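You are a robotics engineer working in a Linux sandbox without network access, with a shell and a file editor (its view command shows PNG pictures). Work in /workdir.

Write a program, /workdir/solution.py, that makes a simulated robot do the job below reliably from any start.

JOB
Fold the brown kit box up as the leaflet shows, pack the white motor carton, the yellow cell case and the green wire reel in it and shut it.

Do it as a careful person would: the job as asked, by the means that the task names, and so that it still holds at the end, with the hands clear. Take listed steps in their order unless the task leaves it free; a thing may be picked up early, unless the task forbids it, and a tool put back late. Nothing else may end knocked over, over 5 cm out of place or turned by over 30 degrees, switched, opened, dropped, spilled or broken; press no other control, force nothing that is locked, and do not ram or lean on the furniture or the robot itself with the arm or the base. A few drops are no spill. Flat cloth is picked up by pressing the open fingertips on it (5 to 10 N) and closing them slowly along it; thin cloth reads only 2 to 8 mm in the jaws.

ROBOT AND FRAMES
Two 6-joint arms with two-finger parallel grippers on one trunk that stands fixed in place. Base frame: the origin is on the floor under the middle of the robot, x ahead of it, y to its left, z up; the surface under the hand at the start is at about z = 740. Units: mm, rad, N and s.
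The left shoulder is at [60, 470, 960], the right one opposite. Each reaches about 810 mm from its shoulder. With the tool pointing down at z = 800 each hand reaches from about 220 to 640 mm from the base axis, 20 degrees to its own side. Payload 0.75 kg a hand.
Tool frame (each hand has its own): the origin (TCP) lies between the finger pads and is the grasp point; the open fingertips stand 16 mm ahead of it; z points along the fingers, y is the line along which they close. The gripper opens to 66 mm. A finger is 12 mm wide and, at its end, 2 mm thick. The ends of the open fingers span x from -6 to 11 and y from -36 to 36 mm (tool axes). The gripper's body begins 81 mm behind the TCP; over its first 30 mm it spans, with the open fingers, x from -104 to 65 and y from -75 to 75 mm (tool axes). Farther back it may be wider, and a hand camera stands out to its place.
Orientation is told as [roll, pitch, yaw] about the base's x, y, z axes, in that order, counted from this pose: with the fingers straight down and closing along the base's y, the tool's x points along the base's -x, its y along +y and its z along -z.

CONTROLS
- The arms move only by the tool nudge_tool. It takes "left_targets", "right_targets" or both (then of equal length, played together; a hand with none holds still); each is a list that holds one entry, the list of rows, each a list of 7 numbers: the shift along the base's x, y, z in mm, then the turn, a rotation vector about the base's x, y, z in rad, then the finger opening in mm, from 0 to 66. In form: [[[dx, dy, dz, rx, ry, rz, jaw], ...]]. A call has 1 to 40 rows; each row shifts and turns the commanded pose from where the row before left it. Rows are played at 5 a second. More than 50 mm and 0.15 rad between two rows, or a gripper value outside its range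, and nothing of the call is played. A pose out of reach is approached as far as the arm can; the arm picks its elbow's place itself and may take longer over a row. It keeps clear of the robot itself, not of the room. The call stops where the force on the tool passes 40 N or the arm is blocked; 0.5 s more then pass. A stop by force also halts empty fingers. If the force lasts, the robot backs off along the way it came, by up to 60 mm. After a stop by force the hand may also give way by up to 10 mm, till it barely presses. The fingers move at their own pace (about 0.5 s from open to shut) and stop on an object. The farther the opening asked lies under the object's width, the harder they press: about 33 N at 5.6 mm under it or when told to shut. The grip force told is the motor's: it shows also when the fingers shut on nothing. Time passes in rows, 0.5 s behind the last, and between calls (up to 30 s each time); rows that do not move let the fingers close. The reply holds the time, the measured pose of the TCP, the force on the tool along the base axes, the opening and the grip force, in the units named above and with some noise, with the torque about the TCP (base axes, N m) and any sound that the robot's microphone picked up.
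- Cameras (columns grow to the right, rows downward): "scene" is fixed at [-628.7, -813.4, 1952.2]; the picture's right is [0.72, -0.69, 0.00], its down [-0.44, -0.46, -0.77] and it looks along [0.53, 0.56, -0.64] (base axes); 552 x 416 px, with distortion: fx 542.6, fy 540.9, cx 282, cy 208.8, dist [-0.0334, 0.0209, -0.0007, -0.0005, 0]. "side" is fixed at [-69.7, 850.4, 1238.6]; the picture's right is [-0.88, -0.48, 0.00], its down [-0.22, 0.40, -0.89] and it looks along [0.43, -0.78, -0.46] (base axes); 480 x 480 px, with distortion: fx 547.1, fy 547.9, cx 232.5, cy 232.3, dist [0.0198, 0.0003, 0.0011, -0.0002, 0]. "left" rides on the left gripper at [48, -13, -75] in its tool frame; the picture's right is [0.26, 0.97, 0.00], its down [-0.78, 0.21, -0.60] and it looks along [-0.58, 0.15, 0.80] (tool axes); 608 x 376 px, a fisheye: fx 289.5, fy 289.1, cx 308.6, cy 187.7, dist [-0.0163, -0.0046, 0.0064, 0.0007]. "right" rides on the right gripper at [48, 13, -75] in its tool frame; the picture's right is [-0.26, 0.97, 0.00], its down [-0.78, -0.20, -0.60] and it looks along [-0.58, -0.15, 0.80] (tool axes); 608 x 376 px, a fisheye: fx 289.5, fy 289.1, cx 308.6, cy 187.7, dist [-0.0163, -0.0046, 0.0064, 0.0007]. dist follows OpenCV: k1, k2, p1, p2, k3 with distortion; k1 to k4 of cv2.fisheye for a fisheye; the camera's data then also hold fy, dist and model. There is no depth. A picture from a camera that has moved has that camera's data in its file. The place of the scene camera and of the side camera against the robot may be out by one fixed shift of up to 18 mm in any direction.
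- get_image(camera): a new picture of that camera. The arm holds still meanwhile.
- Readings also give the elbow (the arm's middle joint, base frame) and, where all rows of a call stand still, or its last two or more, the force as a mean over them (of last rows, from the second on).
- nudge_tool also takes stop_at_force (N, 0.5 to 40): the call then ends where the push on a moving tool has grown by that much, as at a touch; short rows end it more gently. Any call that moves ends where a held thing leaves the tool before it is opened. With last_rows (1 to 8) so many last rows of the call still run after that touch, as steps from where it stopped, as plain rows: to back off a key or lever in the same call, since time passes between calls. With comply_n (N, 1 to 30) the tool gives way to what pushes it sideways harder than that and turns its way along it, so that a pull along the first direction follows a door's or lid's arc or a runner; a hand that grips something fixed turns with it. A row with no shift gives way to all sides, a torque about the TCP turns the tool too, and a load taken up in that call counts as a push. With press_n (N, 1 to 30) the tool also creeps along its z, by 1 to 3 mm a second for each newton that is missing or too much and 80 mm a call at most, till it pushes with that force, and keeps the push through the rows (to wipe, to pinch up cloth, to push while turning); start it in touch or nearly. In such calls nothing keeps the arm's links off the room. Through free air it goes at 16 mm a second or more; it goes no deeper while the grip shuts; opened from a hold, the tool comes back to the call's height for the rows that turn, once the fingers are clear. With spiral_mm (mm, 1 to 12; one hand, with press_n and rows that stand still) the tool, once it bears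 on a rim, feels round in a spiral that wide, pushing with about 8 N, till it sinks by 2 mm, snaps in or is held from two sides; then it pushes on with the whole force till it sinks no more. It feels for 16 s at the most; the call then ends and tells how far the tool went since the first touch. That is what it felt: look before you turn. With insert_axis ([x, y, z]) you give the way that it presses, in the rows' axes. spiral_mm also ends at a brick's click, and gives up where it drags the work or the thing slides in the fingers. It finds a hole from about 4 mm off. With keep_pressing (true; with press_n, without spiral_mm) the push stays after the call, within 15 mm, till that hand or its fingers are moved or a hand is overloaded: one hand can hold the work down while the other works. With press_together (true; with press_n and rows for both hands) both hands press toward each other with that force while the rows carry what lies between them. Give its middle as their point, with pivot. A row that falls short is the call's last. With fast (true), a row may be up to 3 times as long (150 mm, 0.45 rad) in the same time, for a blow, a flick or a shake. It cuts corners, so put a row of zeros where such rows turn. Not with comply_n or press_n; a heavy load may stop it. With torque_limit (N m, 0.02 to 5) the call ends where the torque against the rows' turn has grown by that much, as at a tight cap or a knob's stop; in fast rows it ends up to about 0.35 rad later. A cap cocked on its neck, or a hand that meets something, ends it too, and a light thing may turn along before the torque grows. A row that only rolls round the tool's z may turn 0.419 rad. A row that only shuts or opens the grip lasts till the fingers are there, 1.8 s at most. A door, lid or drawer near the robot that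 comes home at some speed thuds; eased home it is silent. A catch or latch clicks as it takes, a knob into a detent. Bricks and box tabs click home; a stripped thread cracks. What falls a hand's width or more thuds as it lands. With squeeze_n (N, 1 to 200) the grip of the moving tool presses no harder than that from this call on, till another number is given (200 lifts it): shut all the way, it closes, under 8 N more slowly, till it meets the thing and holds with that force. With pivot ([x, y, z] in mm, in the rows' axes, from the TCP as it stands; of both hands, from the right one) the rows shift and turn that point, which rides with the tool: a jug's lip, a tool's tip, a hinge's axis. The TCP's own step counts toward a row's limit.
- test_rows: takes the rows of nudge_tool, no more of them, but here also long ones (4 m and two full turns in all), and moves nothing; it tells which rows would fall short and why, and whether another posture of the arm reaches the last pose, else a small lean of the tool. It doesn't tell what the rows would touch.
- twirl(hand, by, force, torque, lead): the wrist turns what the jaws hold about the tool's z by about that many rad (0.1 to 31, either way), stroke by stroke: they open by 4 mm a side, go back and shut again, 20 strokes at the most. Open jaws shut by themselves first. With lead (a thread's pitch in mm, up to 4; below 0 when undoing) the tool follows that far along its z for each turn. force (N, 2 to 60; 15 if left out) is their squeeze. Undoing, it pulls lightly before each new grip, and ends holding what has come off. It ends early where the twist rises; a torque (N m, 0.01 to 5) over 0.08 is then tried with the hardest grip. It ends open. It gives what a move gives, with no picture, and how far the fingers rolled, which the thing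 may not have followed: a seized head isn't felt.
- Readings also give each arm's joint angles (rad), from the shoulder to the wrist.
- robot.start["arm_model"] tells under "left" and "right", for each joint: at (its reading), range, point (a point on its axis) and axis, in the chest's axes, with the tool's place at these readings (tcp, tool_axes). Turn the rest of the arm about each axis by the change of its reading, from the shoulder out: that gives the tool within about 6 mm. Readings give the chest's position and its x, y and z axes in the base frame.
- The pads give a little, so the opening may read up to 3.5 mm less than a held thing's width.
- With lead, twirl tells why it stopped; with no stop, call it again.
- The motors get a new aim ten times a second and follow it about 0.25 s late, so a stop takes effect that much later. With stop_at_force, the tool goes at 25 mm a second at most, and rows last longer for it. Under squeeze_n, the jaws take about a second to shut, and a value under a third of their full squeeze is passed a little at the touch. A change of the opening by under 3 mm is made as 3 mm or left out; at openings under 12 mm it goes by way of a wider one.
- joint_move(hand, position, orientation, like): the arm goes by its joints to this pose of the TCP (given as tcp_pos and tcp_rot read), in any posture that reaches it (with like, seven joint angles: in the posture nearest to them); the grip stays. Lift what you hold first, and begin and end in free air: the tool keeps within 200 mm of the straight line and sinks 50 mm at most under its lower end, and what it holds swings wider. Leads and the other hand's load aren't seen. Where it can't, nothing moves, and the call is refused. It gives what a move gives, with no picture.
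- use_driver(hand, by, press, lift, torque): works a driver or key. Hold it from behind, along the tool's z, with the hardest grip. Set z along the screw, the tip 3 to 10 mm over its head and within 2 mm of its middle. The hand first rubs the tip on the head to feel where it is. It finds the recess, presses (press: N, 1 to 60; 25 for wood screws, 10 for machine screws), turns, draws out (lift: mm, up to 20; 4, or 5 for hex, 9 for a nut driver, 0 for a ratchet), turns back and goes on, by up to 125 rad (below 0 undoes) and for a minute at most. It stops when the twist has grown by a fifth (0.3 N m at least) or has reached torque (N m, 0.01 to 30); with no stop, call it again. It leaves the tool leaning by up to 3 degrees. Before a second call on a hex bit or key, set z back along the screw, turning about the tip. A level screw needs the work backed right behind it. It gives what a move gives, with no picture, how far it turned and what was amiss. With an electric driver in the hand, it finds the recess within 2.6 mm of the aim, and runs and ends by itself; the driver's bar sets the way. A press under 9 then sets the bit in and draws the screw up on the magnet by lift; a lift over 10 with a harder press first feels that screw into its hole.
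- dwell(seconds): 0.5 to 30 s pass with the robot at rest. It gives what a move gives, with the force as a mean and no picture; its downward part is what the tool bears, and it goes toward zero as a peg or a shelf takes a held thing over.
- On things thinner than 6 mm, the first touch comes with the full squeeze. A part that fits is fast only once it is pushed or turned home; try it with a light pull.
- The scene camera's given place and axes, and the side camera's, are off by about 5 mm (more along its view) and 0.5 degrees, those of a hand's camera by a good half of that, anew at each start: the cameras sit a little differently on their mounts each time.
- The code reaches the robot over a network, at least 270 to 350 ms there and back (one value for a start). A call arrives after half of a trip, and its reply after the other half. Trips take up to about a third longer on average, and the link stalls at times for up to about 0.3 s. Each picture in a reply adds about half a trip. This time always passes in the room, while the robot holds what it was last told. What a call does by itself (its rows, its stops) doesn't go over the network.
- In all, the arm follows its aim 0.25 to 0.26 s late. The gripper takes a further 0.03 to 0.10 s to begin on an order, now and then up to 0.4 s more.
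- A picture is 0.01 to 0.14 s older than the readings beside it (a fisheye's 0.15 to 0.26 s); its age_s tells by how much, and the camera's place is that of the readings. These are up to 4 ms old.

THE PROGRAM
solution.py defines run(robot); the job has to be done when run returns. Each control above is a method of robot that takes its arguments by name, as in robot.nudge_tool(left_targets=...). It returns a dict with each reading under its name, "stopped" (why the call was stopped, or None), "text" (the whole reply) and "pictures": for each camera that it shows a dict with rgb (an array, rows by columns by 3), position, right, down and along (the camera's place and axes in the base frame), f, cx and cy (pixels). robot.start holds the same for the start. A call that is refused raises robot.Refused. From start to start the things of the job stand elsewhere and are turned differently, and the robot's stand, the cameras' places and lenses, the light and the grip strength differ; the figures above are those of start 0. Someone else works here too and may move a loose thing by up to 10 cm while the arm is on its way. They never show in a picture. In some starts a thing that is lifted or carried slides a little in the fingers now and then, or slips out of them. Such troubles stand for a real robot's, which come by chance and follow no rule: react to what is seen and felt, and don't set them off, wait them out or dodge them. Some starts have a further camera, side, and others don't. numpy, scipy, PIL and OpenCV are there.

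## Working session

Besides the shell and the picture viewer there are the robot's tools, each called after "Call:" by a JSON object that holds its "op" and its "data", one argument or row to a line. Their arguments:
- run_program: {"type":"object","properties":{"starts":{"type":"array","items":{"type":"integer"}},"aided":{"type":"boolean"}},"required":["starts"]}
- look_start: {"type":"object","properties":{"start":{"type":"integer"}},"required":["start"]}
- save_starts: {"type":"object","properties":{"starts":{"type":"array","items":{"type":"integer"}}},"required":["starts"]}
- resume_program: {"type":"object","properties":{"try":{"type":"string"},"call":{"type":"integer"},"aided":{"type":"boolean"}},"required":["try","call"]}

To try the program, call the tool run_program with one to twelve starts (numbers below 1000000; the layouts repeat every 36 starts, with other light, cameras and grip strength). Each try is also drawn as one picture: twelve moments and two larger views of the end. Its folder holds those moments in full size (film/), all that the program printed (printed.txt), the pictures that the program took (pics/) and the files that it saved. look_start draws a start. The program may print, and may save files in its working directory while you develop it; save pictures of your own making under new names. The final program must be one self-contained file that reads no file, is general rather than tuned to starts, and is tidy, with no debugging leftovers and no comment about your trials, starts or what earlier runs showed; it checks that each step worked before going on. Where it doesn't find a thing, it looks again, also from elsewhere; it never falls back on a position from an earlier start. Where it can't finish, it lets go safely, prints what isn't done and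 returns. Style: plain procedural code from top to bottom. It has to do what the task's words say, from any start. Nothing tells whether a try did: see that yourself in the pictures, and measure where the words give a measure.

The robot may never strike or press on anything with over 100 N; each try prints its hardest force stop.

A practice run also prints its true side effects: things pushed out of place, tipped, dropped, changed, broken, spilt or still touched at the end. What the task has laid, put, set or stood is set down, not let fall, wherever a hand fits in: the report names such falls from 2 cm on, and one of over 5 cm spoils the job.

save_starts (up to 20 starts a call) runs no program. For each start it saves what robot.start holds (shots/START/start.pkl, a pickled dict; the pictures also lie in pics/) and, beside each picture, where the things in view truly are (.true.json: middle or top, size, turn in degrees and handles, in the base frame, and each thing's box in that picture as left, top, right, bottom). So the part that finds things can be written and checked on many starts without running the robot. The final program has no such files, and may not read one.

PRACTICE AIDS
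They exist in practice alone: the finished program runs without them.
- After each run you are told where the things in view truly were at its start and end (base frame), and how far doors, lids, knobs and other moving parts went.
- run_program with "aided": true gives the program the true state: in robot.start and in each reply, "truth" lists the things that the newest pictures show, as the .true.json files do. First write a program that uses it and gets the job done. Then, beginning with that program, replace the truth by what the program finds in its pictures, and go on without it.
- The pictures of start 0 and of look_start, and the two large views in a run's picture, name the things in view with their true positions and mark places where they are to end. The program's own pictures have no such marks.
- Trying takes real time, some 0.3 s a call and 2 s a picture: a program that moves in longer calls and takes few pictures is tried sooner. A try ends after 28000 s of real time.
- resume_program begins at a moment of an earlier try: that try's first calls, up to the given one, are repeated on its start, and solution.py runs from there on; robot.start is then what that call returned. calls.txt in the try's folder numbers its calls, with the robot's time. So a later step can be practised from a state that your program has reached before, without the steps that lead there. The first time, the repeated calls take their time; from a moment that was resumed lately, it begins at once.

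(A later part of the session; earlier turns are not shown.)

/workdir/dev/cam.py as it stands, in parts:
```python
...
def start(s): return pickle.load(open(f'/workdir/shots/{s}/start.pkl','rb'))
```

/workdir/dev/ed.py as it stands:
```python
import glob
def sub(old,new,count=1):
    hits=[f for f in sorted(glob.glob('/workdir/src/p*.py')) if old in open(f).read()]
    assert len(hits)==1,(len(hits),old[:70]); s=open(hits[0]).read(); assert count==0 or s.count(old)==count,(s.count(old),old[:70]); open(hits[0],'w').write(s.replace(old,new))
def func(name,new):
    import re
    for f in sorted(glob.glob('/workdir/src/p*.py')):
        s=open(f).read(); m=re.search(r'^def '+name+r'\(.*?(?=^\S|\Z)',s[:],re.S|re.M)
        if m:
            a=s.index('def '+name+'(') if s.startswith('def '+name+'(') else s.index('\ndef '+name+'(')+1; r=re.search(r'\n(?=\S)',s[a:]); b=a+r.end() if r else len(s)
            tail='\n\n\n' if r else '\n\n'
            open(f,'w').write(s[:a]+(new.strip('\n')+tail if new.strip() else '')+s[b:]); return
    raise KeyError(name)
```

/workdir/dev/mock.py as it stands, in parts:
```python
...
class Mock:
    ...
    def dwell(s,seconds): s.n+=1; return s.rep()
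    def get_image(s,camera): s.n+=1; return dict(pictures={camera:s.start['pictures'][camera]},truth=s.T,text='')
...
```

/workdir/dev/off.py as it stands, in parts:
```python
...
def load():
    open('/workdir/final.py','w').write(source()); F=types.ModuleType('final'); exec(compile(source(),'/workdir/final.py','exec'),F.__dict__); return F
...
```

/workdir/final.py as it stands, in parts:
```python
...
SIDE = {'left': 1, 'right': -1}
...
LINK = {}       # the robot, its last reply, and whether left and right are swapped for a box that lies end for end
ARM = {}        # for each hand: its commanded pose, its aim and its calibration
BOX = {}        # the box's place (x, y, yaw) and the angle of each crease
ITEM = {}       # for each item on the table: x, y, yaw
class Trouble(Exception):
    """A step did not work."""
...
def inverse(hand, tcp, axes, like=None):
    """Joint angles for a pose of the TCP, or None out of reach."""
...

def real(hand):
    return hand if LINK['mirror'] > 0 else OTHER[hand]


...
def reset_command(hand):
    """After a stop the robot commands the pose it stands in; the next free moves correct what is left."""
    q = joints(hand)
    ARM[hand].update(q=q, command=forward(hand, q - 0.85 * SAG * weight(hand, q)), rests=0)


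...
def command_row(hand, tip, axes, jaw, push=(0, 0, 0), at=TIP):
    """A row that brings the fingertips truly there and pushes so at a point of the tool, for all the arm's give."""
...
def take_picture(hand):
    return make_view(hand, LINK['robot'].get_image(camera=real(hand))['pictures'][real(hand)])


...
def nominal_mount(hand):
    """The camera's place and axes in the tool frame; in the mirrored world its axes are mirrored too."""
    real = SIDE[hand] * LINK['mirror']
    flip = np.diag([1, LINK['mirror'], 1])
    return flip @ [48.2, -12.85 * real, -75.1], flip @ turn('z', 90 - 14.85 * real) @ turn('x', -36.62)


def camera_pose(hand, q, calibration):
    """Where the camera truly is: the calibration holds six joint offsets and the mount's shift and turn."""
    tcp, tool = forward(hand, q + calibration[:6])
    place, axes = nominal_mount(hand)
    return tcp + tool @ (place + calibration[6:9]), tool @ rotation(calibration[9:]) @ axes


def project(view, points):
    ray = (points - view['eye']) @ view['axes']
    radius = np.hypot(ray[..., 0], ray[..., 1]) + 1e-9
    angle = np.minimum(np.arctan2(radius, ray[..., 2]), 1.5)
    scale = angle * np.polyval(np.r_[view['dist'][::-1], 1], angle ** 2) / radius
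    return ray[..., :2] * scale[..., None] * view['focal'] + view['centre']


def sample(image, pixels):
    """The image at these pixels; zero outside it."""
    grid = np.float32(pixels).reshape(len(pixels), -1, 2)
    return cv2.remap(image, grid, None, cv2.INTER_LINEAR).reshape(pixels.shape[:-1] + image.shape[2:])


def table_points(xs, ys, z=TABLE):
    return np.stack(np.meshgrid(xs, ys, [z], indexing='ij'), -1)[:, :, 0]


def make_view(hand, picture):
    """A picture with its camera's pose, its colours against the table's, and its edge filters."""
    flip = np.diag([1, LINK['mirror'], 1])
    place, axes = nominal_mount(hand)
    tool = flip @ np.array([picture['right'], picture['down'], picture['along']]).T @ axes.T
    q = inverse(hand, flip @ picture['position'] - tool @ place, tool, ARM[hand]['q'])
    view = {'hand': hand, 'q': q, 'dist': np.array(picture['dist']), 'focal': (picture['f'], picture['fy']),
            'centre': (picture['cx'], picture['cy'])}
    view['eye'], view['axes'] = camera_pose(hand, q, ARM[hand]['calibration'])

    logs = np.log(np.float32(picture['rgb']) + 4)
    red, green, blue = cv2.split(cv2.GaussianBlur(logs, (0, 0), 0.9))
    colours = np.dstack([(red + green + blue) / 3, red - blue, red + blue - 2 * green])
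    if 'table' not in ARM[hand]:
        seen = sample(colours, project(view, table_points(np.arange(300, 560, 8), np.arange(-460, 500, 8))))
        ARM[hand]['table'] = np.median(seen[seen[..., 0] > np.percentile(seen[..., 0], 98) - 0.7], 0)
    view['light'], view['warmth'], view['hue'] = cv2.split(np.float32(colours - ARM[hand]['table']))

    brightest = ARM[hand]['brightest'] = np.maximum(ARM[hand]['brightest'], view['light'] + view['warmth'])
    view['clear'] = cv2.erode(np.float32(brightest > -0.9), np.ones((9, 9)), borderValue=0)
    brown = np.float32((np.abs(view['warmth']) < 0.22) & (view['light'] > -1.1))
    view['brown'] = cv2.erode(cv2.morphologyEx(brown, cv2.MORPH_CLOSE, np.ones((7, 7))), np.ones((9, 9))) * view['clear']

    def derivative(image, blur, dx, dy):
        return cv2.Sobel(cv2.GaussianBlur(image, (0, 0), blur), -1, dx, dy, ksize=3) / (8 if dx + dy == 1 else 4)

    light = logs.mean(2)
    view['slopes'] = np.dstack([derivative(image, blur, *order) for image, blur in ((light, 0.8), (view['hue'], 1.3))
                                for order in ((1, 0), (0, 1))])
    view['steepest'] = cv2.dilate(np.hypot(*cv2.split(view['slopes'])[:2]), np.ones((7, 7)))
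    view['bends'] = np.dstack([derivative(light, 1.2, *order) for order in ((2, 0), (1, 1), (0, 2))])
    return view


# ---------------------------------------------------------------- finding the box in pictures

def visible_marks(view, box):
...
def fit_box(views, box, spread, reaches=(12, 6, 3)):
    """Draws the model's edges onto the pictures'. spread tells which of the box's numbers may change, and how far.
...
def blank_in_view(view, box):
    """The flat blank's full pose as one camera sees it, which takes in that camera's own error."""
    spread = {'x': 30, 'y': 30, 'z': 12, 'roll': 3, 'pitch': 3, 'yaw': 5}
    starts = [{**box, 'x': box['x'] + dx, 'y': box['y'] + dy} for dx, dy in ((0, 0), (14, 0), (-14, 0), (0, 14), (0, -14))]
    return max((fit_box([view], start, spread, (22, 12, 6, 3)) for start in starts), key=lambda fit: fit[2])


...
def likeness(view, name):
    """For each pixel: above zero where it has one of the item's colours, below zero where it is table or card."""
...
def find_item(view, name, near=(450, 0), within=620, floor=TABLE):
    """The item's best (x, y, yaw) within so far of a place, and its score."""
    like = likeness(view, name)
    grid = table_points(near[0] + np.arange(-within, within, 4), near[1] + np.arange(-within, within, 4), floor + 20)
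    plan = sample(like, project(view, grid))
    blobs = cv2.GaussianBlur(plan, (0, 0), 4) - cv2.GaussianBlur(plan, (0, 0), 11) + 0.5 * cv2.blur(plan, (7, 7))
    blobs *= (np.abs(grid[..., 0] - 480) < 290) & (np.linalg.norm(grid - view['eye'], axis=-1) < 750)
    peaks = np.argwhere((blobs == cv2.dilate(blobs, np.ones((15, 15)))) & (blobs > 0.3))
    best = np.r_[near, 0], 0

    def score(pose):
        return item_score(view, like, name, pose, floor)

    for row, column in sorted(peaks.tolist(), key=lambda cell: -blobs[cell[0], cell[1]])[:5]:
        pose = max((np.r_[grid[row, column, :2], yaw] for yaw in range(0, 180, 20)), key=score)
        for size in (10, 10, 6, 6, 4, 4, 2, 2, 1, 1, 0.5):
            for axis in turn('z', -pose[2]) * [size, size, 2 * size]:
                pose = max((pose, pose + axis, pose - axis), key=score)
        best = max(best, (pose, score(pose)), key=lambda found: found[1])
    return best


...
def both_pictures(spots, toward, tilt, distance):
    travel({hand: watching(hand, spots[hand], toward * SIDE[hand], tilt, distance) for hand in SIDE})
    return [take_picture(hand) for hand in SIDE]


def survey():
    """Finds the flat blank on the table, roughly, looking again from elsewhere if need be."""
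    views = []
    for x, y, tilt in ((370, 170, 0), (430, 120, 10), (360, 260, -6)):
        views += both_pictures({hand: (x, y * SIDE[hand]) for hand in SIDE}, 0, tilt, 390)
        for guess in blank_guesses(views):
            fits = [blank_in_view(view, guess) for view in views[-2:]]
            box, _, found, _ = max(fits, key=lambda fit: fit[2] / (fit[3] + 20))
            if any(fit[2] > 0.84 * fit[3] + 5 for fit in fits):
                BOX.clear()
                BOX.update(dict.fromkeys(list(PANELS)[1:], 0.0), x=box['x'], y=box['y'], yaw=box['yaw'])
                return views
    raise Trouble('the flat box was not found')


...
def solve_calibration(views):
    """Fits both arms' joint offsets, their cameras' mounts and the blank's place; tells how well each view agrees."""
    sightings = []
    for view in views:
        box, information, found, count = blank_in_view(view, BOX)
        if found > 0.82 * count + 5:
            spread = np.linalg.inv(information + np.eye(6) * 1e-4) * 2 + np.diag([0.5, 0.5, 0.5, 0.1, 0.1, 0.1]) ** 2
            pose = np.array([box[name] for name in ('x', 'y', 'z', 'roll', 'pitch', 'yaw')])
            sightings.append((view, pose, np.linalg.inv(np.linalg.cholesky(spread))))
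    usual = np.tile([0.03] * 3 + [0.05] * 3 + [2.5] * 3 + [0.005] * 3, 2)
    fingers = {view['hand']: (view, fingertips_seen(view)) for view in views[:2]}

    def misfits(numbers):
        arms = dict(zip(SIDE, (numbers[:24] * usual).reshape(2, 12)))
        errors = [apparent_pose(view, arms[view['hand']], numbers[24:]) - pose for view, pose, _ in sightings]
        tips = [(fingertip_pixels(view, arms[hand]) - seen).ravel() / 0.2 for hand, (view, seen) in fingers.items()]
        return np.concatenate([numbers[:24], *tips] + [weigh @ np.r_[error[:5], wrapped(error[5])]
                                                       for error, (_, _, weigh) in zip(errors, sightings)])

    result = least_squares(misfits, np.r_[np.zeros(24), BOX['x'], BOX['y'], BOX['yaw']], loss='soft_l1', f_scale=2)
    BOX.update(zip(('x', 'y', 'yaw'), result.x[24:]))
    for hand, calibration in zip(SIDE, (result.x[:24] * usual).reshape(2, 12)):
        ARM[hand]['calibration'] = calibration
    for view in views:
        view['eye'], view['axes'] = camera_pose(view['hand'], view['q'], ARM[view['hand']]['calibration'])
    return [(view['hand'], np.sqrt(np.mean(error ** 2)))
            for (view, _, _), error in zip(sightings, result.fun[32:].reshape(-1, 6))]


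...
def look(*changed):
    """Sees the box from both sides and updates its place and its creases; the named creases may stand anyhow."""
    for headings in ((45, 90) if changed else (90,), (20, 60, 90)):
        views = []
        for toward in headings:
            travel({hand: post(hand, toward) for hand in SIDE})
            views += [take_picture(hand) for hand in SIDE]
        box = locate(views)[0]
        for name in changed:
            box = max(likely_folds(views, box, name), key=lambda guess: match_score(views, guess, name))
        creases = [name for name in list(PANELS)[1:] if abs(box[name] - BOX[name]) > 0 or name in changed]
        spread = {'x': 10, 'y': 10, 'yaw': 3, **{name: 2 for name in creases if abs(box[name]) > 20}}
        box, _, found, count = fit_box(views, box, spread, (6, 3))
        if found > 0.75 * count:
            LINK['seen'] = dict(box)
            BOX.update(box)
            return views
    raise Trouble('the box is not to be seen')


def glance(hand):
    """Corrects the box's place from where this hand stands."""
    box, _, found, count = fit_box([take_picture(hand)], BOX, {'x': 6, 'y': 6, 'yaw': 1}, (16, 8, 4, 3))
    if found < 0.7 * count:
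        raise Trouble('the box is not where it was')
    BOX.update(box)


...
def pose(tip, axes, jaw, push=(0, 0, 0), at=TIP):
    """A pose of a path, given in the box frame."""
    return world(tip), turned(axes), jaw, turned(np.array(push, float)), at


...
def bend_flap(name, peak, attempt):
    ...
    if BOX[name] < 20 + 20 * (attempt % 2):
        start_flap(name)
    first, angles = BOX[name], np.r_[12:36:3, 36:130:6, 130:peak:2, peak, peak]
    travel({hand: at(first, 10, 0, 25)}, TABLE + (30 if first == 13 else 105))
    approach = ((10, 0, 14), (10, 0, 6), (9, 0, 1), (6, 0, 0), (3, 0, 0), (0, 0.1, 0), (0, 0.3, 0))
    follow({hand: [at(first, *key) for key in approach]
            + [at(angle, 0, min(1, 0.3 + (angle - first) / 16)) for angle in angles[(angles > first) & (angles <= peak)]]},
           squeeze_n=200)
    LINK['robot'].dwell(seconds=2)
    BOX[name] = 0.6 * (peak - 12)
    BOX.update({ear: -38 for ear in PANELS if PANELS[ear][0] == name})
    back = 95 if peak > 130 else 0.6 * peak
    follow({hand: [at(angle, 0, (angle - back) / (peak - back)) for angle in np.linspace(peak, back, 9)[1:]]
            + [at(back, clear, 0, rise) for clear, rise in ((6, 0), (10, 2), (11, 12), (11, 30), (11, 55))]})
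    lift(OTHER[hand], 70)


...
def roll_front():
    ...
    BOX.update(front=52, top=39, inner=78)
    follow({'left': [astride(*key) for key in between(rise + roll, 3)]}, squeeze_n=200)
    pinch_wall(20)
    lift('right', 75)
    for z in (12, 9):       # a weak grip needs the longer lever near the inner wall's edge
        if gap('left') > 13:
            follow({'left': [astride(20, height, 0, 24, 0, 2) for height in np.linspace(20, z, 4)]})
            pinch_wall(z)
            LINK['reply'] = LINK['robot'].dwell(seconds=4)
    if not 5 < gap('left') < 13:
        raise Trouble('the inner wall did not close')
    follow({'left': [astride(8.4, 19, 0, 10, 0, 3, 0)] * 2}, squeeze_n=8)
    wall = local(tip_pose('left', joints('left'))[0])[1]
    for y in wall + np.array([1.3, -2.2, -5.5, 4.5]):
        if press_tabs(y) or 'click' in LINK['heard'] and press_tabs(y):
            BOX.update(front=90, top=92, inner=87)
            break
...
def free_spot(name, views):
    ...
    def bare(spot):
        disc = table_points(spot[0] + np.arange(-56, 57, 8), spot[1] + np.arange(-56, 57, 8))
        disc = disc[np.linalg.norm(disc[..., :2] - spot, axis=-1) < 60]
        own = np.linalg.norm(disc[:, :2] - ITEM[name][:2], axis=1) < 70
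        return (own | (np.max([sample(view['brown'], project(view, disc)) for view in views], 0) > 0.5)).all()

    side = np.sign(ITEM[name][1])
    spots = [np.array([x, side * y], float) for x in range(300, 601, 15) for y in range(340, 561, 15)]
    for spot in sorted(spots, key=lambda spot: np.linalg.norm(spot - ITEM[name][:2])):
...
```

Call:
{"op": "resume_program", "data": {
  "try": "106_start28",
  "call": 355
}}

```text
start 28: the program ran to its end; ended at 776 s after 1 calls; force stops 0; side effects: kit box front is still touched; kit box roll is still touched; kit box inner is still touched; picture: runs/107_start28/film.png
truly, at the start (base frame, mm): brown kit box middle [487.0, 108.0, 741.0], turned -174.0 degrees; white motor carton middle [480.0, 397.0, 755.0], turned 179.0 degrees; brown kit box inside top [487.0, 106.0, 743.0], turned -174.0 degrees; yellow cell case middle [549.0, -291.0, 751.0], turned 93.0 degrees; green wire reel middle [377.0, 510.0, 754.0], turned -12.0 degrees; brown kit box right back ear middle [387.0, -18.0, 741.0], turned to 0.0 degrees (shut 90.0, open 0.0); brown kit box right lid wing middle [408.0, -131.0, 741.0], turned to 0.0 degrees (shut 90.0, open 0.0); brown kit box right side middle [376.0, 97.0, 741.0], turned to 0.0 degrees (shut 90.0, open 0.0); brown kit box back wall middle [498.0, -8.0, 741.0], turned to -0.0 degrees (shut 90.0, open 0.0); brown kit box lid middle [509.0, -118.0, 741.0], turned to 0.0 degrees (shut 90.0, open 0.0); brown kit box inner wall middle [470.0, 279.0, 741.0], turned to 0.0 degrees (shut 90.0, open 0.0); brown kit box wall top middle [473.0, 252.0, 741.0], turned to -0.0 degrees (shut 90.0, open 0.0); brown kit box front wall middle [475.0, 224.0, 741.0],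 turned to -0.0 degrees (shut 90.0, open 0.0); brown kit box right front ear middle [365.0, 214.0, 741.0], turned to -0.0 degrees (shut 90.0, open 0.0); brown kit box left back ear middle [608.0, 4.0, 741.0], turned to 0.0 degrees (shut 90.0, open 0.0); brown kit box lid flap middle [519.0, -224.0, 741.0], turned to 0.0 degrees (shut 90.0, open 0.0)
truly, at the end (base frame, mm): brown kit box middle [435.0, 49.0, 742.0], turned -178.0 degrees; white motor carton middle [480.0, 397.0, 755.0], turned 179.0 degrees; brown kit box inside top [436.0, 48.0, 744.0], turned -178.0 degrees; yellow cell case middle [550.0, -378.0, 751.0], turned 1.0 degrees; green wire reel middle [377.0, 510.0, 754.0], turned -12.0 degrees; brown kit box left front ear middle [489.0, 140.0, 765.0], turned to 89.6 degrees (shut 90.0, open 0.0); brown kit box front wall middle [433.0, 141.0, 766.0], turned to 89.6 degrees (shut 90.0, open 0.0); brown kit box inner wall middle [433.0, 135.0, 766.0], turned to 85.7 degrees (shut 90.0, open 0.0); brown kit box right front ear middle [376.0, 136.0, 766.0], turned to 89.6 degrees (shut 90.0, open 0.0); brown kit box wall top middle [433.0, 138.0, 790.0], turned to 94.8 degrees (shut 90.0, open 0.0); brown kit box right side middle [349.0, 47.0, 767.0], turned to 90.7 degrees (shut 90.0, open 0.0); brown kit box left side middle [521.0, 52.0, 767.0], turned to 91.5 degrees (shut 90.0, open 0.0); brown kit box right back ear middle [380.0, -41.0, 767.0], turned to 88.8 degrees (shut 90.0, open 0.0); brown kit box left back ear middle [496.0, -37.0, 767.0], turned to 90.2 degrees (shut 90.0, open 0.0); brown kit box back wall middle [439.0, -67.0, 743.0], turned to -0.8 degrees (shut 90.0, open 0.0); brown kit box right lid wing middle [341.0, -184.0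, 742.0], turned to 0.2 degrees (shut 90.0, open 0.0)
truly, parts that move: brown kit box right back ear turns from 90 (shut) to 0 (open) degrees: 0 at the start, -73.3 to 154.1 on the way, 88.8 at the end; brown kit box right lid wing turns from 90 (shut) to 0 (open) degrees: 0 at the start, 0 to 0.2 on the way, 0.2 at the end; brown kit box right side turns from 90 (shut) to 0 (open) degrees: 0 at the start, 0 to 159.3 on the way, 90.7 at the end; brown kit box back wall turns from 90 (shut) to 0 (open) degrees: -0 at the start, -1.6 to 1.8 on the way, -0.8 at the end; brown kit box lid turns from 90 (shut) to 0 (open) degrees: 0 at the start, -0.6 to 1.2 on the way, 0.1 at the end; brown kit box inner wall turns from 90 (shut) to 0 (open) degrees: 0 at the start, 0 to 138.5 on the way, 85.7 at the end; brown kit box wall top turns from 90 (shut) to 0 (open) degrees: -0 at the start, -0.2 to 94.8 on the way, 94.8 at the end; brown kit box front wall turns from 90 (shut) to 0 (open) degrees: -0 at the start, -8 to 90.7 on the way, 89.6 at the end
{'stopped': None, 'text': 'every row is in reach', 't': 774.1, 'left_tcp_pos': [479.4, 140.1, 772.1], 'left_tcp_rot': [0.067, -0.079, -0.042], 'left_force': [1.0, -1.4, 10.1], 'left_torque': [-0.04, 0.15, 0.06], 'left_finger_gap': 9.0, 'left_gripper_force': 5.7, 'left_joint angles': [0.703, 0.852, 0.0, 1.213, -0.115, 1.059, 0.719], 'left_elbow': [262.0, 298.9, 1113.1], 'right_tcp_pos': [347.1, 137.1, 808.9], 'right_tcp_rot': [-0.583, -0.031, 2.382], 'right_force': [-4.6, -13.8, 32.9], 'right_torque': [0.3, -0.11, 0.1], 'right_finger_gap': 0.0, 'right_gripper_force': 24.4, 'right_joint angles': [1.182, 0.986, 0.0, 0.925, -0.278, 0.689, -1.028], 'right_elbow': [168.2, -207.8, 1076.1], 'chest position': [-0.4, -0.2, 959.9], 'chest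 axes': [[1.0, 0.0, 0.0004], [0.0, 1.0, 0.0002], [-0.0004, -0.0002, 1.0]], 'every row is in reach': ''}
[1.182, 0.988, 0.0, 0.923, -0.279, 0.689, -1.026]
right_elbow: [168.2, -207.8, 1076.1]
chest position: [-0.4, -0.2, 959.9]
chest axes: [[1.0, 0.0, 0.0005], [0.0, 1.0, 0.0002], [-0.0005, -0.0002, 1.0]]
```

```bash
cd /workdir; cat > solution.py <<'E'
def run(robot):
    print(robot.start['text'][-100:], [k for k in robot.start if 'heard' in k])
    for i in range(3): print(robot.dwell(seconds=0.5)['text'][-60:])
E
```

```text
(no output)
```

Call:
{"op": "resume_program", "data": {
  "try": "106_start28",
  "call": 353
}}

```text
start 28: the program ran to its end; ended at 776 s after 3 calls; force stops 0; side effects: kit box front is still touched; kit box roll is still touched; kit box inner is still touched; picture: runs/108_start28/film.png
truly, at the start (base frame, mm): brown kit box middle [487.0, 108.0, 741.0], turned -174.0 degrees; white motor carton middle [480.0, 397.0, 755.0], turned 179.0 degrees; brown kit box inside top [487.0, 106.0, 743.0], turned -174.0 degrees; yellow cell case middle [549.0, -291.0, 751.0], turned 93.0 degrees; green wire reel middle [377.0, 510.0, 754.0], turned -12.0 degrees; brown kit box right back ear middle [387.0, -18.0, 741.0], turned to 0.0 degrees (shut 90.0, open 0.0); brown kit box right lid wing middle [408.0, -131.0, 741.0], turned to 0.0 degrees (shut 90.0, open 0.0); brown kit box right side middle [376.0, 97.0, 741.0], turned to 0.0 degrees (shut 90.0, open 0.0); brown kit box back wall middle [498.0, -8.0, 741.0], turned to -0.0 degrees (shut 90.0, open 0.0); brown kit box lid middle [509.0, -118.0, 741.0], turned to 0.0 degrees (shut 90.0, open 0.0); brown kit box inner wall middle [470.0, 279.0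, 741.0], turned to 0.0 degrees (shut 90.0, open 0.0); brown kit box wall top middle [473.0, 252.0, 741.0], turned to -0.0 degrees (shut 90.0, open 0.0); brown kit box front wall middle [475.0, 224.0, 741.0], turned to -0.0 degrees (shut 90.0, open 0.0); brown kit box right front ear middle [365.0, 214.0, 741.0], turned to -0.0 degrees (shut 90.0, open 0.0); brown kit box left back ear middle [608.0, 4.0, 741.0], turned to 0.0 degrees (shut 90.0, open 0.0); brown kit box lid flap middle [519.0, -224.0, 741.0], turned to 0.0 degrees (shut 90.0, open 0.0)
truly, at the end (base frame, mm): brown kit box middle [435.0, 49.0, 742.0], turned -178.0 degrees; white motor carton middle [480.0, 397.0, 755.0], turned 179.0 degrees; brown kit box inside top [435.0, 48.0, 744.0], turned -178.0 degrees; yellow cell case middle [550.0, -378.0, 751.0], turned 1.0 degrees; green wire reel middle [377.0, 510.0, 754.0], turned -12.0 degrees; brown kit box left front ear middle [489.0, 140.0, 765.0], turned to 89.6 degrees (shut 90.0, open 0.0); brown kit box front wall middle [433.0, 141.0, 766.0], turned to 89.5 degrees (shut 90.0, open 0.0); brown kit box inner wall middle [433.0, 135.0, 766.0], turned to 85.7 degrees (shut 90.0, open 0.0); brown kit box right front ear middle [376.0, 136.0, 766.0], turned to 89.6 degrees (shut 90.0, open 0.0); brown kit box wall top middle [433.0, 138.0, 790.0], turned to 94.8 degrees (shut 90.0, open 0.0); brown kit box right side middle [349.0, 47.0, 767.0], turned to 90.7 degrees (shut 90.0, open 0.0); brown kit box left side middle [521.0, 52.0, 767.0], turned to 91.5 degrees (shut 90.0, open 0.0); brown kit box right back ear middle [379.0, -41.0, 768.0], turned to 88.8 degrees (shut 90.0, open 0.0); brown kit box left back ear middle [496.0, -37.0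, 767.0], turned to 90.2 degrees (shut 90.0, open 0.0); brown kit box back wall middle [439.0, -67.0, 743.0], turned to -0.9 degrees (shut 90.0, open 0.0); brown kit box right lid wing middle [341.0, -184.0, 742.0], turned to 0.2 degrees (shut 90.0, open 0.0)
truly, parts that move: brown kit box right back ear turns from 90 (shut) to 0 (open) degrees: 0 at the start, -73.3 to 154.1 on the way, 88.8 at the end; brown kit box right lid wing turns from 90 (shut) to 0 (open) degrees: 0 at the start, 0 to 0.2 on the way, 0.2 at the end; brown kit box right side turns from 90 (shut) to 0 (open) degrees: 0 at the start, 0 to 159.3 on the way, 90.7 at the end; brown kit box back wall turns from 90 (shut) to 0 (open) degrees: -0 at the start, -1.6 to 1.8 on the way, -0.9 at the end; brown kit box lid turns from 90 (shut) to 0 (open) degrees: 0 at the start, -0.6 to 1.2 on the way, 0.1 at the end; brown kit box inner wall turns from 90 (shut) to 0 (open) degrees: 0 at the start, 0 to 138.5 on the way, 85.7 at the end; brown kit box wall top turns from 90 (shut) to 0 (open) degrees: -0 at the start, -0.2 to 94.8 on the way, 94.8 at the end; brown kit box front wall turns from 90 (shut) to 0 (open) degrees: -0 at the start, -8 to 90.7 on the way, 89.5 at the end
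every row is in reach ['heard']
, 0.0, 0.0004], [0.0, 1.0, 0.0002], [-0.0004, -0.0002, 1.0]]
, 0.0, 0.0004], [0.0, 1.0, 0.0002], [-0.0004, -0.0002, 1.0]]
, 0.0, 0.0004], [0.0, 1.0, 0.0003], [-0.0004, -0.0003, 1.0]]
```

```bash
cd /workdir; python - <<'E'
import pickle
for s,ns in ((29,(499,501,503)),(28,(446,448)),(16,(389,))):
    rec=pickle.load(open(f'runs/106_start{s}/rec.pkl','rb'))
    for x in rec:
        if x['kind']=='move' and x['n'] in ns:
            r=x['r']; print(s,x['n'],r['t'],r['stopped'],{k:v for k,v in r.items() if not k.startswith(('left_','right_','chest','text','t','stopped'))}, r['right_force'],r['left_force'], r['text'][:60].replace('\n','|'))
E
sed -n 498,504p runs/106_start29/calls.txt; python - <<'E'
import pickle,glob,collections
C=collections.Counter()
for d in glob.glob('/workdir/runs/10[16]_*'):
    try: rec=pickle.load(open(d+'/rec.pkl','rb'))
    except Exception as e: print(d,e); continue
    for x in rec:
        if x['kind']=='move':
            r=x['r']
            for k,v in r.items():
                if not k.startswith(('left_','right_','chest','text','stopped')) and k!='t': C[(k[:70],str(v)[:60])]+=1
for k,v in C.most_common(20): print(v,k)
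E
```

```text
29 499 1014.3 None {"left joints allow a turn about the tool's z of": [3.665, -2.269], "right joints allow a turn about the tool's z of": [4.014, -1.92]} [0.9, 1.0, 38.0] [-1.5, 1.3, 6.2] t: 1014.3|left_tcp_pos: [481.6, 147.3, 765.6]|left_tcp_rot: 
29 501 1016.9 None {"left joints allow a turn about the tool's z of": [3.665, -2.269], "right joints allow a turn about the tool's z of": [4.014, -1.92]} [0.6, -0.1, 1.6] [0.2, -0.3, 0.0] t: 1016.9|left_tcp_pos: [481.1, 146.4, 765.5]|left_tcp_rot: 
29 503 1019.4 None {"left joints allow a turn about the tool's z of": [3.665, -2.269]} [-1.5, -1.9, 1.4] [1.6, -0.4, -3.3] t: 1019.4|left_tcp_pos: [490.1, 140.7, 789.7]|left_tcp_rot: 
28 446 911.7 None {"left joints allow a turn about the tool's z of": [3.665, -2.269], "right joints allow a turn about the tool's z of": [4.014, -1.92], 'stops so far': '4, the hardest at 41 N'} [-3.2, -11.2, 37.3] [0.8, -0.9, 12.8] t: 911.7|left_tcp_pos: [480.7, 141.3, 772.4]|left_tcp_rot: [
28 448 915.0 None {"left joints allow a turn about the tool's z of": [3.665, -2.269], 'stops so far': '4, the hardest at 41 N'} [0.3, 0.0, 2.2] [-1.5, 1.0, -5.5] t: 915.0|left_tcp_pos: [487.8, 135.2, 791.5]|left_tcp_rot: [
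16 389 839.4 None {"left joints allow a turn about the tool's z of": [3.665, -2.269], "right joints allow a turn about the tool's z of": [4.014, -2.094], 'heard': 'click, click'} [-2.9, -8.8, 33.3] [-0.4, -0.6, 6.7] t: 839.4|left_tcp_pos: [475.2, 135.7, 767.9]|left_tcp_rot: [
498 1012.7 s test_rows
499 1014.3 s nudge_tool
500 1014.8 s test_rows
501 1016.9 s nudge_tool
502 1017.4 s test_rows
503 1019.4 s nudge_tool
504 1019.9 s test_rows
/workdir/runs/106_start32 [Errno 2] No such file or directory: '/workdir/runs/106_start32/rec.pkl'
788 ('stops so far', '1, the hardest at 40 N')
526 ("right joints allow a turn about the tool's z of", '[4.189, -1.745]')
484 ("left joints allow a turn about the tool's z of", '[3.665, -2.269]')
423 ("left joints allow a turn about the tool's z of", '[1.745, -4.363]')
289 ("right joints allow a turn about the tool's z of", '[4.014, -1.92]')
284 ("left joints allow a turn about the tool's z of", '[0.698, -5.236]')
248 ("right joints allow a turn about the tool's z of", '[2.967, -2.967]')
212 ("left joints allow a turn about the tool's z of", '[1.745, -4.189]')
201 ("left joints allow a turn about the tool's z of", '[2.967, -3.142]')
186 ("left joints allow a turn about the tool's z of", '[3.84, -2.094]')
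186 ("right joints allow a turn about the tool's z of", '[5.411, -0.524]')
178 ("left joints allow a turn about the tool's z of", '[2.967, -2.967]')
158 ("left joints allow a turn about the tool's z of", '[1.92, -4.014]')
147 ("right joints allow a turn about the tool's z of", '[3.491, -2.443]')
143 ("right joints allow a turn about the tool's z of", '[4.014, -2.094]')
125 ("right joints allow a turn about the tool's z of", '[5.411, -0.698]')
124 ("right joints allow a turn about the tool's z of", '[2.094, -3.84]')
110 ("left joints allow a turn about the tool's z of", '[3.491, -2.443]')
106 ('stops so far', '4, the hardest at 41 N')
102 ("left joints allow a turn about the tool's z of", '[0.524, -5.585]')
```

```bash
cd /workdir; cat > solution.py <<'E'
def run(robot):
    print({k:v for k,v in robot.start.items() if k not in('pictures','truth','arm_model') and not k.startswith(('chest','left_j','right_j'))})
    r=robot.dwell(seconds=0.5); print(r['text'][:40],r['right_force'],r['stopped'],[k for k in r if not k.startswith(('left_','right_','chest'))])
E
python - <<'E'
import pickle
rec=pickle.load(open(f'/workdir/runs/106_start29/rec.pkl','rb'))
print([x for x in rec if x['kind']=='move' and x['n']==501][0]['r']['text'])
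E
```

```text
t: 1016.9
left_tcp_pos: [481.1, 146.4, 765.5]
left_tcp_rot: [0.019, -0.012, 0.063]
left_force: [0.2, -0.3, 0.0]
left_torque: [-0.06, 0.05, 0.0]
left_finger_gap: 8.8
left_gripper_force: 7.6
left_joint angles: [0.663, 0.871, 0.0, 1.196, -0.024, 1.079, 0.737]
left_elbow: [270.9, 305.1, 1107.9]
right_tcp_pos: [366.6, 123.2, 808.0]
right_tcp_rot: [-0.534, -0.08, 2.316]
right_force: [0.6, -0.1, 1.6]
right_torque: [-0.04, -0.03, 0.03]
right_finger_gap: 0.0
right_gripper_force: 0.0
right_joint angles: [1.133, 0.991, 0.0, 0.904, -0.194, 0.731, -1.052]
right_elbow: [180.0, -212.9, 1075.0]
left joints allow a turn about the tool's z of: [3.665, -2.269]
right joints allow a turn about the tool's z of: [4.014, -1.92]
chest position: [-0.0, 0.1, 959.9]
chest axes: [[1.0, 0.0, 0.0], [0.0, 1.0, 0.0], [0.0, 0.0, 1.0]]
```

Call:
{"op": "resume_program", "data": {
  "try": "106_start29",
  "call": 500
}}

```text
start 29: the program ran to its end; ended at 1017 s after 1 calls; force stops 0; side effects: kit box front is still touched; kit box inner is still touched; picture: runs/109_start29/film.png
truly, at the start (base frame, mm): brown kit box middle [417.0, 89.0, 741.0], turned 173.0 degrees; white motor carton middle [519.0, 348.0, 755.0], turned 30.0 degrees; brown kit box inside top [417.0, 88.0, 743.0], turned 173.0 degrees; yellow cell case middle [530.0, -331.0, 751.0], turned 33.0 degrees; green wire reel middle [314.0, 385.0, 754.0], turned -99.0 degrees; brown kit box back wall middle [403.0, -26.0, 741.0], turned to -0.0 degrees (shut 90.0, open 0.0); brown kit box right back ear middle [293.0, -12.0, 741.0], turned to 0.0 degrees (shut 90.0, open 0.0); brown kit box lid middle [389.0, -136.0, 741.0], turned to 0.0 degrees (shut 90.0, open 0.0); brown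 kit box right lid wing middle [288.0, -127.0, 741.0], turned to 0.0 degrees (shut 90.0, open 0.0); brown kit box right side middle [307.0, 103.0, 741.0], turned to 0.0 degrees (shut 90.0, open 0.0); brown kit box left back ear middle [513.0, -39.0, 741.0], turned to 0.0 degrees (shut 90.0, open 0.0); brown kit box left lid wing middle [489.0, -152.0, 741.0], turned to 0.0 degrees (shut 90.0, open 0.0); brown kit box inner wall middle [438.0, 260.0, 741.0], turned to 0.0 degrees (shut 90.0, open 0.0); brown kit box wall top middle [435.0, 232.0, 741.0], turned to -0.0 degrees (shut 90.0, open 0.0); brown kit box front wall middle [431.0, 205.0, 741.0], turned to -0.0 degrees (shut 90.0, open 0.0); brown kit box right front ear middle [321.0, 220.0, 741.0], turned to -0.0 degrees (shut 90.0, open 0.0)
truly, at the end (base frame, mm): brown kit box middle [440.0, 50.0, 741.0], turned -177.0 degrees; white motor carton middle [518.0, 379.0, 755.0], turned 0.0 degrees; brown kit box inside top [440.0, 48.0, 743.0], turned -177.0 degrees; yellow cell case middle [527.0, -384.0, 751.0], turned 0.0 degrees; green wire reel middle [314.0, 385.0, 754.0], turned -99.0 degrees; brown kit box left front ear middle [492.0, 141.0, 765.0], turned to 89.6 degrees (shut 90.0, open 0.0); brown kit box inner wall middle [436.0, 135.0, 766.0], turned to 86.2 degrees (shut 90.0, open 0.0); brown kit box front wall middle [435.0, 141.0, 766.0], turned to 89.7 degrees (shut 90.0, open 0.0); brown kit box right front ear middle [379.0, 136.0, 765.0], turned to 89.6 degrees (shut 90.0, open 0.0); brown kit box wall top middle [436.0, 138.0, 790.0], turned to 94.3 degrees (shut 90.0, open 0.0); brown kit box right side middle [354.0, 46.0, 766.0], turned to 91.3 degrees (shut 90.0, open 0.0);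 brown kit box left side middle [525.0, 54.0, 766.0], turned to 91.5 degrees (shut 90.0, open 0.0); brown kit box left back ear middle [502.0, -36.0, 765.0], turned to 90.0 degrees (shut 90.0, open 0.0); brown kit box right back ear middle [385.0, -42.0, 765.0], turned to 88.9 degrees (shut 90.0, open 0.0); brown kit box back wall middle [445.0, -66.0, 742.0], turned to 0.2 degrees (shut 90.0, open 0.0); brown kit box lid middle [450.0, -177.0, 742.0], turned to -0.2 degrees (shut 90.0, open 0.0)
truly, parts that move: brown kit box back wall turns from 90 (shut) to 0 (open) degrees: -0 at the start, -2.1 to 1.3 on the way, 0.2 at the end; brown kit box right back ear turns from 90 (shut) to 0 (open) degrees: 0 at the start, -74.3 to 154 on the way, 88.9 at the end; brown kit box lid turns from 90 (shut) to 0 (open) degrees: 0 at the start, -0.2 to 1.3 on the way, -0.2 at the end; brown kit box right lid wing turns from 90 (shut) to 0 (open) degrees: 0 at the start, 0 to 0.2 on the way, 0.1 at the end; brown kit box right side turns from 90 (shut) to 0 (open) degrees: 0 at the start, 0 to 159.7 on the way, 91.3 at the end; brown kit box left back ear turns from 90 (shut) to 0 (open) degrees: 0 at the start, -75.9 to 155.9 on the way, 90 at the end; brown kit box left lid wing turns from 90 (shut) to 0 (open) degrees: 0 at the start, 0 to 0.2 on the way, 0.2 at the end; brown kit box inner wall turns from 90 (shut) to 0 (open) degrees: 0 at the start, 0 to 139.6 on the way, 86.2 at the end
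{'stopped': None, 'text': 'every row is in reach', 't': 1014.8, 'left_tcp_pos': [481.7, 147.3, 765.4], 'left_tcp_rot': [0.019, -0.014, 0.063], 'left_force': [-1.4, 0.8, 6.3], 'left_torque': [-0.15, -0.07, 0.01], 'left_finger_gap': 9.0, 'left_gripper_force': 8.1, 'left_elbow': [270.9, 305.0, 1108.1], 'right_tcp_pos': [364.7, 122.6, 803.5], 'right_tcp_rot': [-0.527, -0.076, 2.32], 'right_force': [0.2, -1.7, 39.0], 'right_torque': [-0.11, -0.04, 0.01], 'right_finger_gap': 0.0, 'right_gripper_force': 15.9, 'right_elbow': [179.8, -213.1, 1072.9], 'every row is in reach': ''}
t: 1016.5
left_tcp_pos: [481.3, 146.5, 7 [-1.0, -1.6, 0.7] None ['stopped', 'text', 't', 'pictures']
```

```bash
cd /workdir; cat dev/off.py; ls dev/*.py | tr '\n' ' '; du -sh runs; df -h . | tail -1
```

```text
"""offline helpers: loads the parts of the final program as module F"""
import sys,types,glob,pickle,os,time; sys.path.insert(0,'/workdir/dev')
import numpy as np, cv2, cam
np.set_printoptions(precision=2,suppress=True,linewidth=170)
def source(): return ''.join(open(f).read() for f in sorted(glob.glob('/workdir/src/p*.py')))
def load():
    open('/workdir/final.py','w').write(source()); F=types.ModuleType('final'); exec(compile(source(),'/workdir/final.py','exec'),F.__dict__); return F
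def overlay(F,view,rgb,box,k=2):
    im=cv2.resize(rgb[:,:,::-1],None,fx=k,fy=k,interpolation=cv2.INTER_CUBIC); s=F.edge_search(view,box,1.5)
    for p,m in zip(s['pixels'],s['match'].max(1)): cv2.circle(im,tuple(np.int32(((p+.5)*k-.5)*8)),10,(0,255,0) if m>.6 else (0,0,255),-1,cv2.LINE_AA,3)
    return im[::-1,::-1].copy()
def sheet(ims,c,path='/workdir/m.png'):
    ims=list(ims)+[0*ims[0]]*(-len(ims)%c); cv2.imwrite(path,np.vstack([np.hstack(ims[i:i+c]) for i in range(0,len(ims),c)]))
dev/base.py dev/boxm.py dev/cache.py dev/cal2.py dev/cal3.py dev/cal4.py dev/cal5.py dev/cam.py dev/coll.py dev/crop.py dev/ctl.py dev/dry.py dev/dry2.py dev/e.py dev/e1.py dev/e2.py dev/ed.py dev/ev.py dev/evb.py dev/fing.py dev/fk1.py dev/fk2.py dev/fk3.py dev/flatfit.py dev/fpred.py dev/harness.py dev/it.py dev/it2.py dev/layouts.py dev/lg.py dev/looks.py dev/mock.py dev/off.py dev/ov.py dev/pins2.py dev/pins3.py dev/pinsearch.py dev/prim.py dev/prim_055.py dev/prim_old.py dev/reach.py dev/resid.py dev/rf.py dev/rob.py dev/sf.py dev/sf2.py dev/sheet.py dev/t.py dev/trim.py dev/trim2.py dev/trim3.py dev/trim4.py dev/trim5.py dev/trim6.py dev/wrapper.py dev/x1.py dev/x13.py 6.8G	runs
/dev/vda        252G  8.9G   73G  11% /
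```

```bash
cd /workdir/dev; cat > /tmp/e.py <<'E'
from ed import *
func('make_view','''def make_view(hand, picture):
    """A picture with its camera's true pose."""
    flip = np.diag([1, LINK['mirror'], 1])
    place, axes = nominal_mount(hand)
    tool = flip @ np.array([picture['right'], picture['down'], picture['along']]).T @ axes.T
    q = inverse(hand, flip @ picture['position'] - tool @ place, tool, ARM[hand]['q'])
    eye, axes = camera_pose(hand, q, ARM[hand]['calibration'])
    return {'hand': hand, 'q': q, 'eye': eye, 'axes': axes, 'rgb': picture['rgb'], 'dist': np.array(picture['dist']),
            'focal': (picture['f'], picture['fy']), 'centre': (picture['cx'], picture['cy'])}


def filtered(view):
    """A copy of the view with its colours against the table's, masks for what is in the clear, and edge filters."""
    def derivative(image, blur, dx, dy):
        return cv2.Sobel(cv2.GaussianBlur(image, (0, 0), blur), -1, dx, dy, ksize=3) / (8 if dx + dy == 1 else 4)

    arm, logs = ARM[view['hand']], np.log(np.float32(view['rgb']) + 4)
    red, green, blue = cv2.split(cv2.GaussianBlur(logs, (0, 0), 0.9))
    colours = np.dstack([(red + green + blue) / 3, red - blue, red + blue - 2 * green])
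    if 'table' not in arm:
        seen = sample(colours, project(view, table_points(np.arange(300, 560, 8), np.arange(-460, 500, 8))))
        arm['table'] = np.median(seen[seen[..., 0] > np.percentile(seen[..., 0], 98) - 0.7], 0)
    light, warmth, hue = cv2.split(np.float32(colours - arm['table']))

    arm['brightest'] = np.maximum(arm['brightest'], light + warmth)     # what has always been dark is the gripper
    clear = cv2.erode(np.float32(arm['brightest'] > -0.9), np.ones((9, 9)), borderValue=0)
    brown = np.float32((np.abs(warmth) < 0.22) & (light > -1.1))
    brown = cv2.erode(cv2.morphologyEx(brown, cv2.MORPH_CLOSE, np.ones((7, 7))), np.ones((9, 9))) * clear

    grey = logs.mean(2)
    slopes = np.dstack([derivative(image, blur, *order) for image, blur in ((grey, 0.8), (hue, 1.3))
                        for order in ((1, 0), (0, 1))])
    return {**view, 'light': light, 'warmth': warmth, 'hue': hue, 'clear': clear, 'brown': brown, 'slopes': slopes,
            'steepest': cv2.dilate(np.hypot(*cv2.split(slopes)[:2]), np.ones((7, 7))),
            'bends': np.dstack([derivative(grey, 1.2, *order) for order in ((2, 0), (1, 1), (0, 2))])}
''')
sub("    like = likeness(view, name)\n","    like = likeness(filtered(view), name)\n")
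sub("        views += both_pictures({hand: (x, y * SIDE[hand]) for hand in SIDE}, 0, tilt, 390)","        views += map(filtered, both_pictures({hand: (x, y * SIDE[hand]) for hand in SIDE}, 0, tilt, 390))")
sub("= blank_in_view(view, BOX)","= blank_in_view(filtered(view), BOX)")
sub("            views += [take_picture(hand) for hand in SIDE]","            views += [filtered(take_picture(hand)) for hand in SIDE]")
sub("fit_box([take_picture(hand)], BOX,","fit_box([filtered(take_picture(hand))], BOX,")
sub('''            BOX.update(box)
            return views
''','''            BOX.update(box)
            return
''')
sub('''        return (own | (np.max([sample(view['brown'], project(view, disc)) for view in views], 0) > 0.5)).all()

    side = np.sign(ITEM[name][1])
''','''        brown = np.max([sample(mask, project(view, disc)) for view, mask in zip(views, masks)], 0)
        return (own | (brown > 0.5)).all()

    side, masks = np.sign(ITEM[name][1]), [filtered(view)['brown'] for view in views]
''')
# sounds from every reply, and the silent easing-off
sub('''def real(hand):
''','''def call(control, **arguments):
    """Calls the robot and keeps its readings and the sounds that it has picked up, which may come with any reply."""
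    reply = LINK['reply'] = getattr(LINK['robot'], control)(**arguments)
    LINK['heard'] += str(reply.get('heard', ''))
    return reply


def real(hand):
''')
func('follow','''def has_eased_off():
    """Whether a hand that should press hard hardly presses: overloaded between two calls, the robot lets up untold."""
    return any(ARM[hand]['push'][2] < -18 and LINK['reply'][real(hand) + '_force'][2] < 6 for hand in SIDE)


def follow(paths, **options):
    """Plays each hand's path of (tip, axes, jaw[, push[, at]]); a shorter path holds its end."""
    count = max(len(path) for path in paths.values())
    paths = {hand: (path + path[-1:] * count)[:count] for hand, path in paths.items()}
    for start in range(0, count, 40):
        kept = {hand: dict(ARM[hand]) for hand in paths}
        try:
            rows = {real(hand) + '_targets': [[command_row(hand, *pose) for pose in path[start:start + 40]]]
                    for hand, path in paths.items()}
            if 'would fall short' in call('test_rows', **rows)['text']:
                raise Trouble('a pose is out of reach')
            reply = call('nudge_tool', **rows, **options)
        except (Trouble, LINK['robot'].Refused) as why:
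            ARM.update(kept)
            raise Trouble(str(why)) from None
        stop = (reply['stopped'] or 'out of reach' in reply['text'] and 'a pose was out of reach'
                or has_eased_off() and 'the robot has eased off')
        if stop:
            for hand in SIDE:
                reset_command(hand)
            if 'left the tool' not in stop:
                raise Trouble(stop)
            played = start + int(stop.split('row ')[1].split()[0])
            return follow({hand: paths[hand][min(played, count - 1):] if hand in paths else [ARM[hand]['last']]
                           for hand in SIDE}, **options)
''')
sub("LINK['robot'].get_image(camera=real(hand))['pictures']","call('get_image', camera=real(hand))['pictures']")
sub("    LINK['robot'].dwell(seconds=2)","    call('dwell', seconds=2)",2)
sub("LINK['reply'] = LINK['robot'].dwell(seconds=4)","call('dwell', seconds=4)")
E
PYTHONPATH=. python /tmp/e.py; python -c "import off; off.load()"; grep -n "LINK\['robot'\]\|'push'\|\['last'\]" ../final.py; python - <<'E'
import pickle
rec=pickle.load(open('/workdir/runs/106_start16/rec.pkl','rb'))
print([ (x['n'],x['kind']) for x in rec[:6]])
import glob
# planned push vs force reading over all recent runs
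import numpy as np
lo=[]
for d in glob.glob('/workdir/runs/10[16]_*')+glob.glob('/workdir/runs/099_*'):
    try: rec=pickle.load(open(d+'/rec.pkl','rb'))
    except: continue
    for x in rec:
        if x['kind']=='move' and not x['r']['stopped']:
            for h,a in x['st']['ARM'].items():
                if a['push'][2]<-18:
                    rh=h if x['st']['mirror']>0 else {'left':'right','right':'left'}[h]
                    lo.append((x['r'][rh+'_force'][2],round(a['push'][2]),d[-11:],x['n'],x['at'],h))
lo.sort(); print(len(lo)); 
for l in lo[:45]: print(l)
E
```

```text
151:    reply = LINK['reply'] = getattr(LINK['robot'], control)(**arguments)
187:        ARM[hand] = {'calibration': np.zeros(12), 'way': np.zeros(6), 'push': np.zeros(3), 'jaw': 66,
199:    step = q - offsets - arm['q'] + 0.25 * joint_torques(hand, q, push - arm['push'], at) / STIFFNESS
218:    return any(ARM[hand]['push'][2] < -18 and LINK['reply'][real(hand) + '_force'][2] < 6 for hand in SIDE)
233:        except (Trouble, LINK['robot'].Refused) as why:
244:            return follow({hand: paths[hand][min(played, count - 1):] if hand in paths else [ARM[hand]['last']]
[(2, 'move'), (3, 'pic'), (4, 'pic'), (6, 'move'), (7, 'pic'), (9, 'move')]
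2130
(-0.9, -35, '106_start28', 610, 'press_tabs:1014', 'right')
(-0.1, -35, '106_start28', 451, 'let_go:1328', 'right')
(0.1, -35, '106_start28', 493, 'let_go:1328', 'right')
(0.2, -35, '106_start28', 613, 'let_go:1328', 'right')
(0.2, -35, '106_start31', 528, 'press_tabs:1014', 'right')
(0.2, -35, '106_start31', 531, 'let_go:1328', 'right')
(0.2, -35, '106_start35', 543, 'press_tabs:1014', 'right')
(0.2, -20, '099_start18', 111, 'let_go:1317', 'right')
(0.3, -35, '106_start28', 490, 'press_tabs:1014', 'right')
(0.4, -35, '106_start29', 814, 'let_go:1328', 'right')
(0.4, -35, '106_start35', 546, 'let_go:1328', 'right')
(0.5, -35, '106_start29', 811, 'press_tabs:1014', 'right')
(0.6, -35, '106_start28', 556, 'press_tabs:1014', 'right')
(0.6, -35, '106_start35', 600, 'let_go:1328', 'right')
(0.8, -20, '/099_start5', 138, 'let_go:1317', 'right')
(0.9, -35, '106_start35', 597, 'press_tabs:1014', 'right')
(0.9, -20, '101_start23', 224, 'let_go:1322', 'right')
(1.0, -35, '106_start31', 629, 'let_go:1328', 'right')
(1.1, -35, '106_start29', 506, 'let_go:1328', 'right')
(1.2, -35, '106_start29', 587, 'press_tabs:1014', 'right')
(1.2, -35, '106_start31', 626, 'press_tabs:1014', 'right')
(1.4, -35, '106_start28', 559, 'let_go:1328', 'right')
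(1.4, -35, '106_start29', 503, 'press_tabs:1014', 'right')
(1.6, -35, '106_start29', 501, 'press_tabs:1012', 'right')
(2.2, -35, '106_start28', 448, 'press_tabs:1014', 'right')
(2.2, -35, '106_start29', 590, 'let_go:1328', 'right')
(2.5, -35, '106_start31', 624, 'press_tabs:1012', 'right')
(3.0, -35, '106_start29', 585, 'press_tabs:1012', 'right')
(3.0, -35, '106_start29', 659, 'press_tabs:1014', 'right')
(3.4, -35, '106_start31', 472, 'press_tabs:1012', 'right')
(3.4, -35, '106_start31', 778, 'press_tabs:1014', 'right')
(3.5, -35, '106_start29', 662, 'let_go:1328', 'right')
(3.5, -35, '106_start31', 474, 'press_tabs:1014', 'right')
(3.6, -35, '106_start31', 781, 'let_go:1328', 'right')
(3.8, -35, '106_start31', 477, 'let_go:1328', 'right')
(3.8, -33, '106_start28', 664, 'press_tabs:1012', 'right')
(4.1, -35, '106_start28', 671, 'let_go:1328', 'right')
(4.5, -35, '106_start31', 710, 'press_tabs:1014', 'right')
(4.6, -35, '106_start31', 776, 'press_tabs:1012', 'right')
(5.0, -35, '106_start28', 668, 'press_tabs:1014', 'right')
(5.0, -28, '099_start19', 204, 'press_tabs:1009', 'right')
(5.4, -35, '106_start29', 657, 'press_tabs:1012', 'right')
(5.7, -35, '106_start28', 666, 'press_tabs:1012', 'right')
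(6.2, -35, '106_start31', 708, 'press_tabs:1012', 'right')
(7.8, -28, '099_start19', 203, 'press_tabs:1008', 'right')
```

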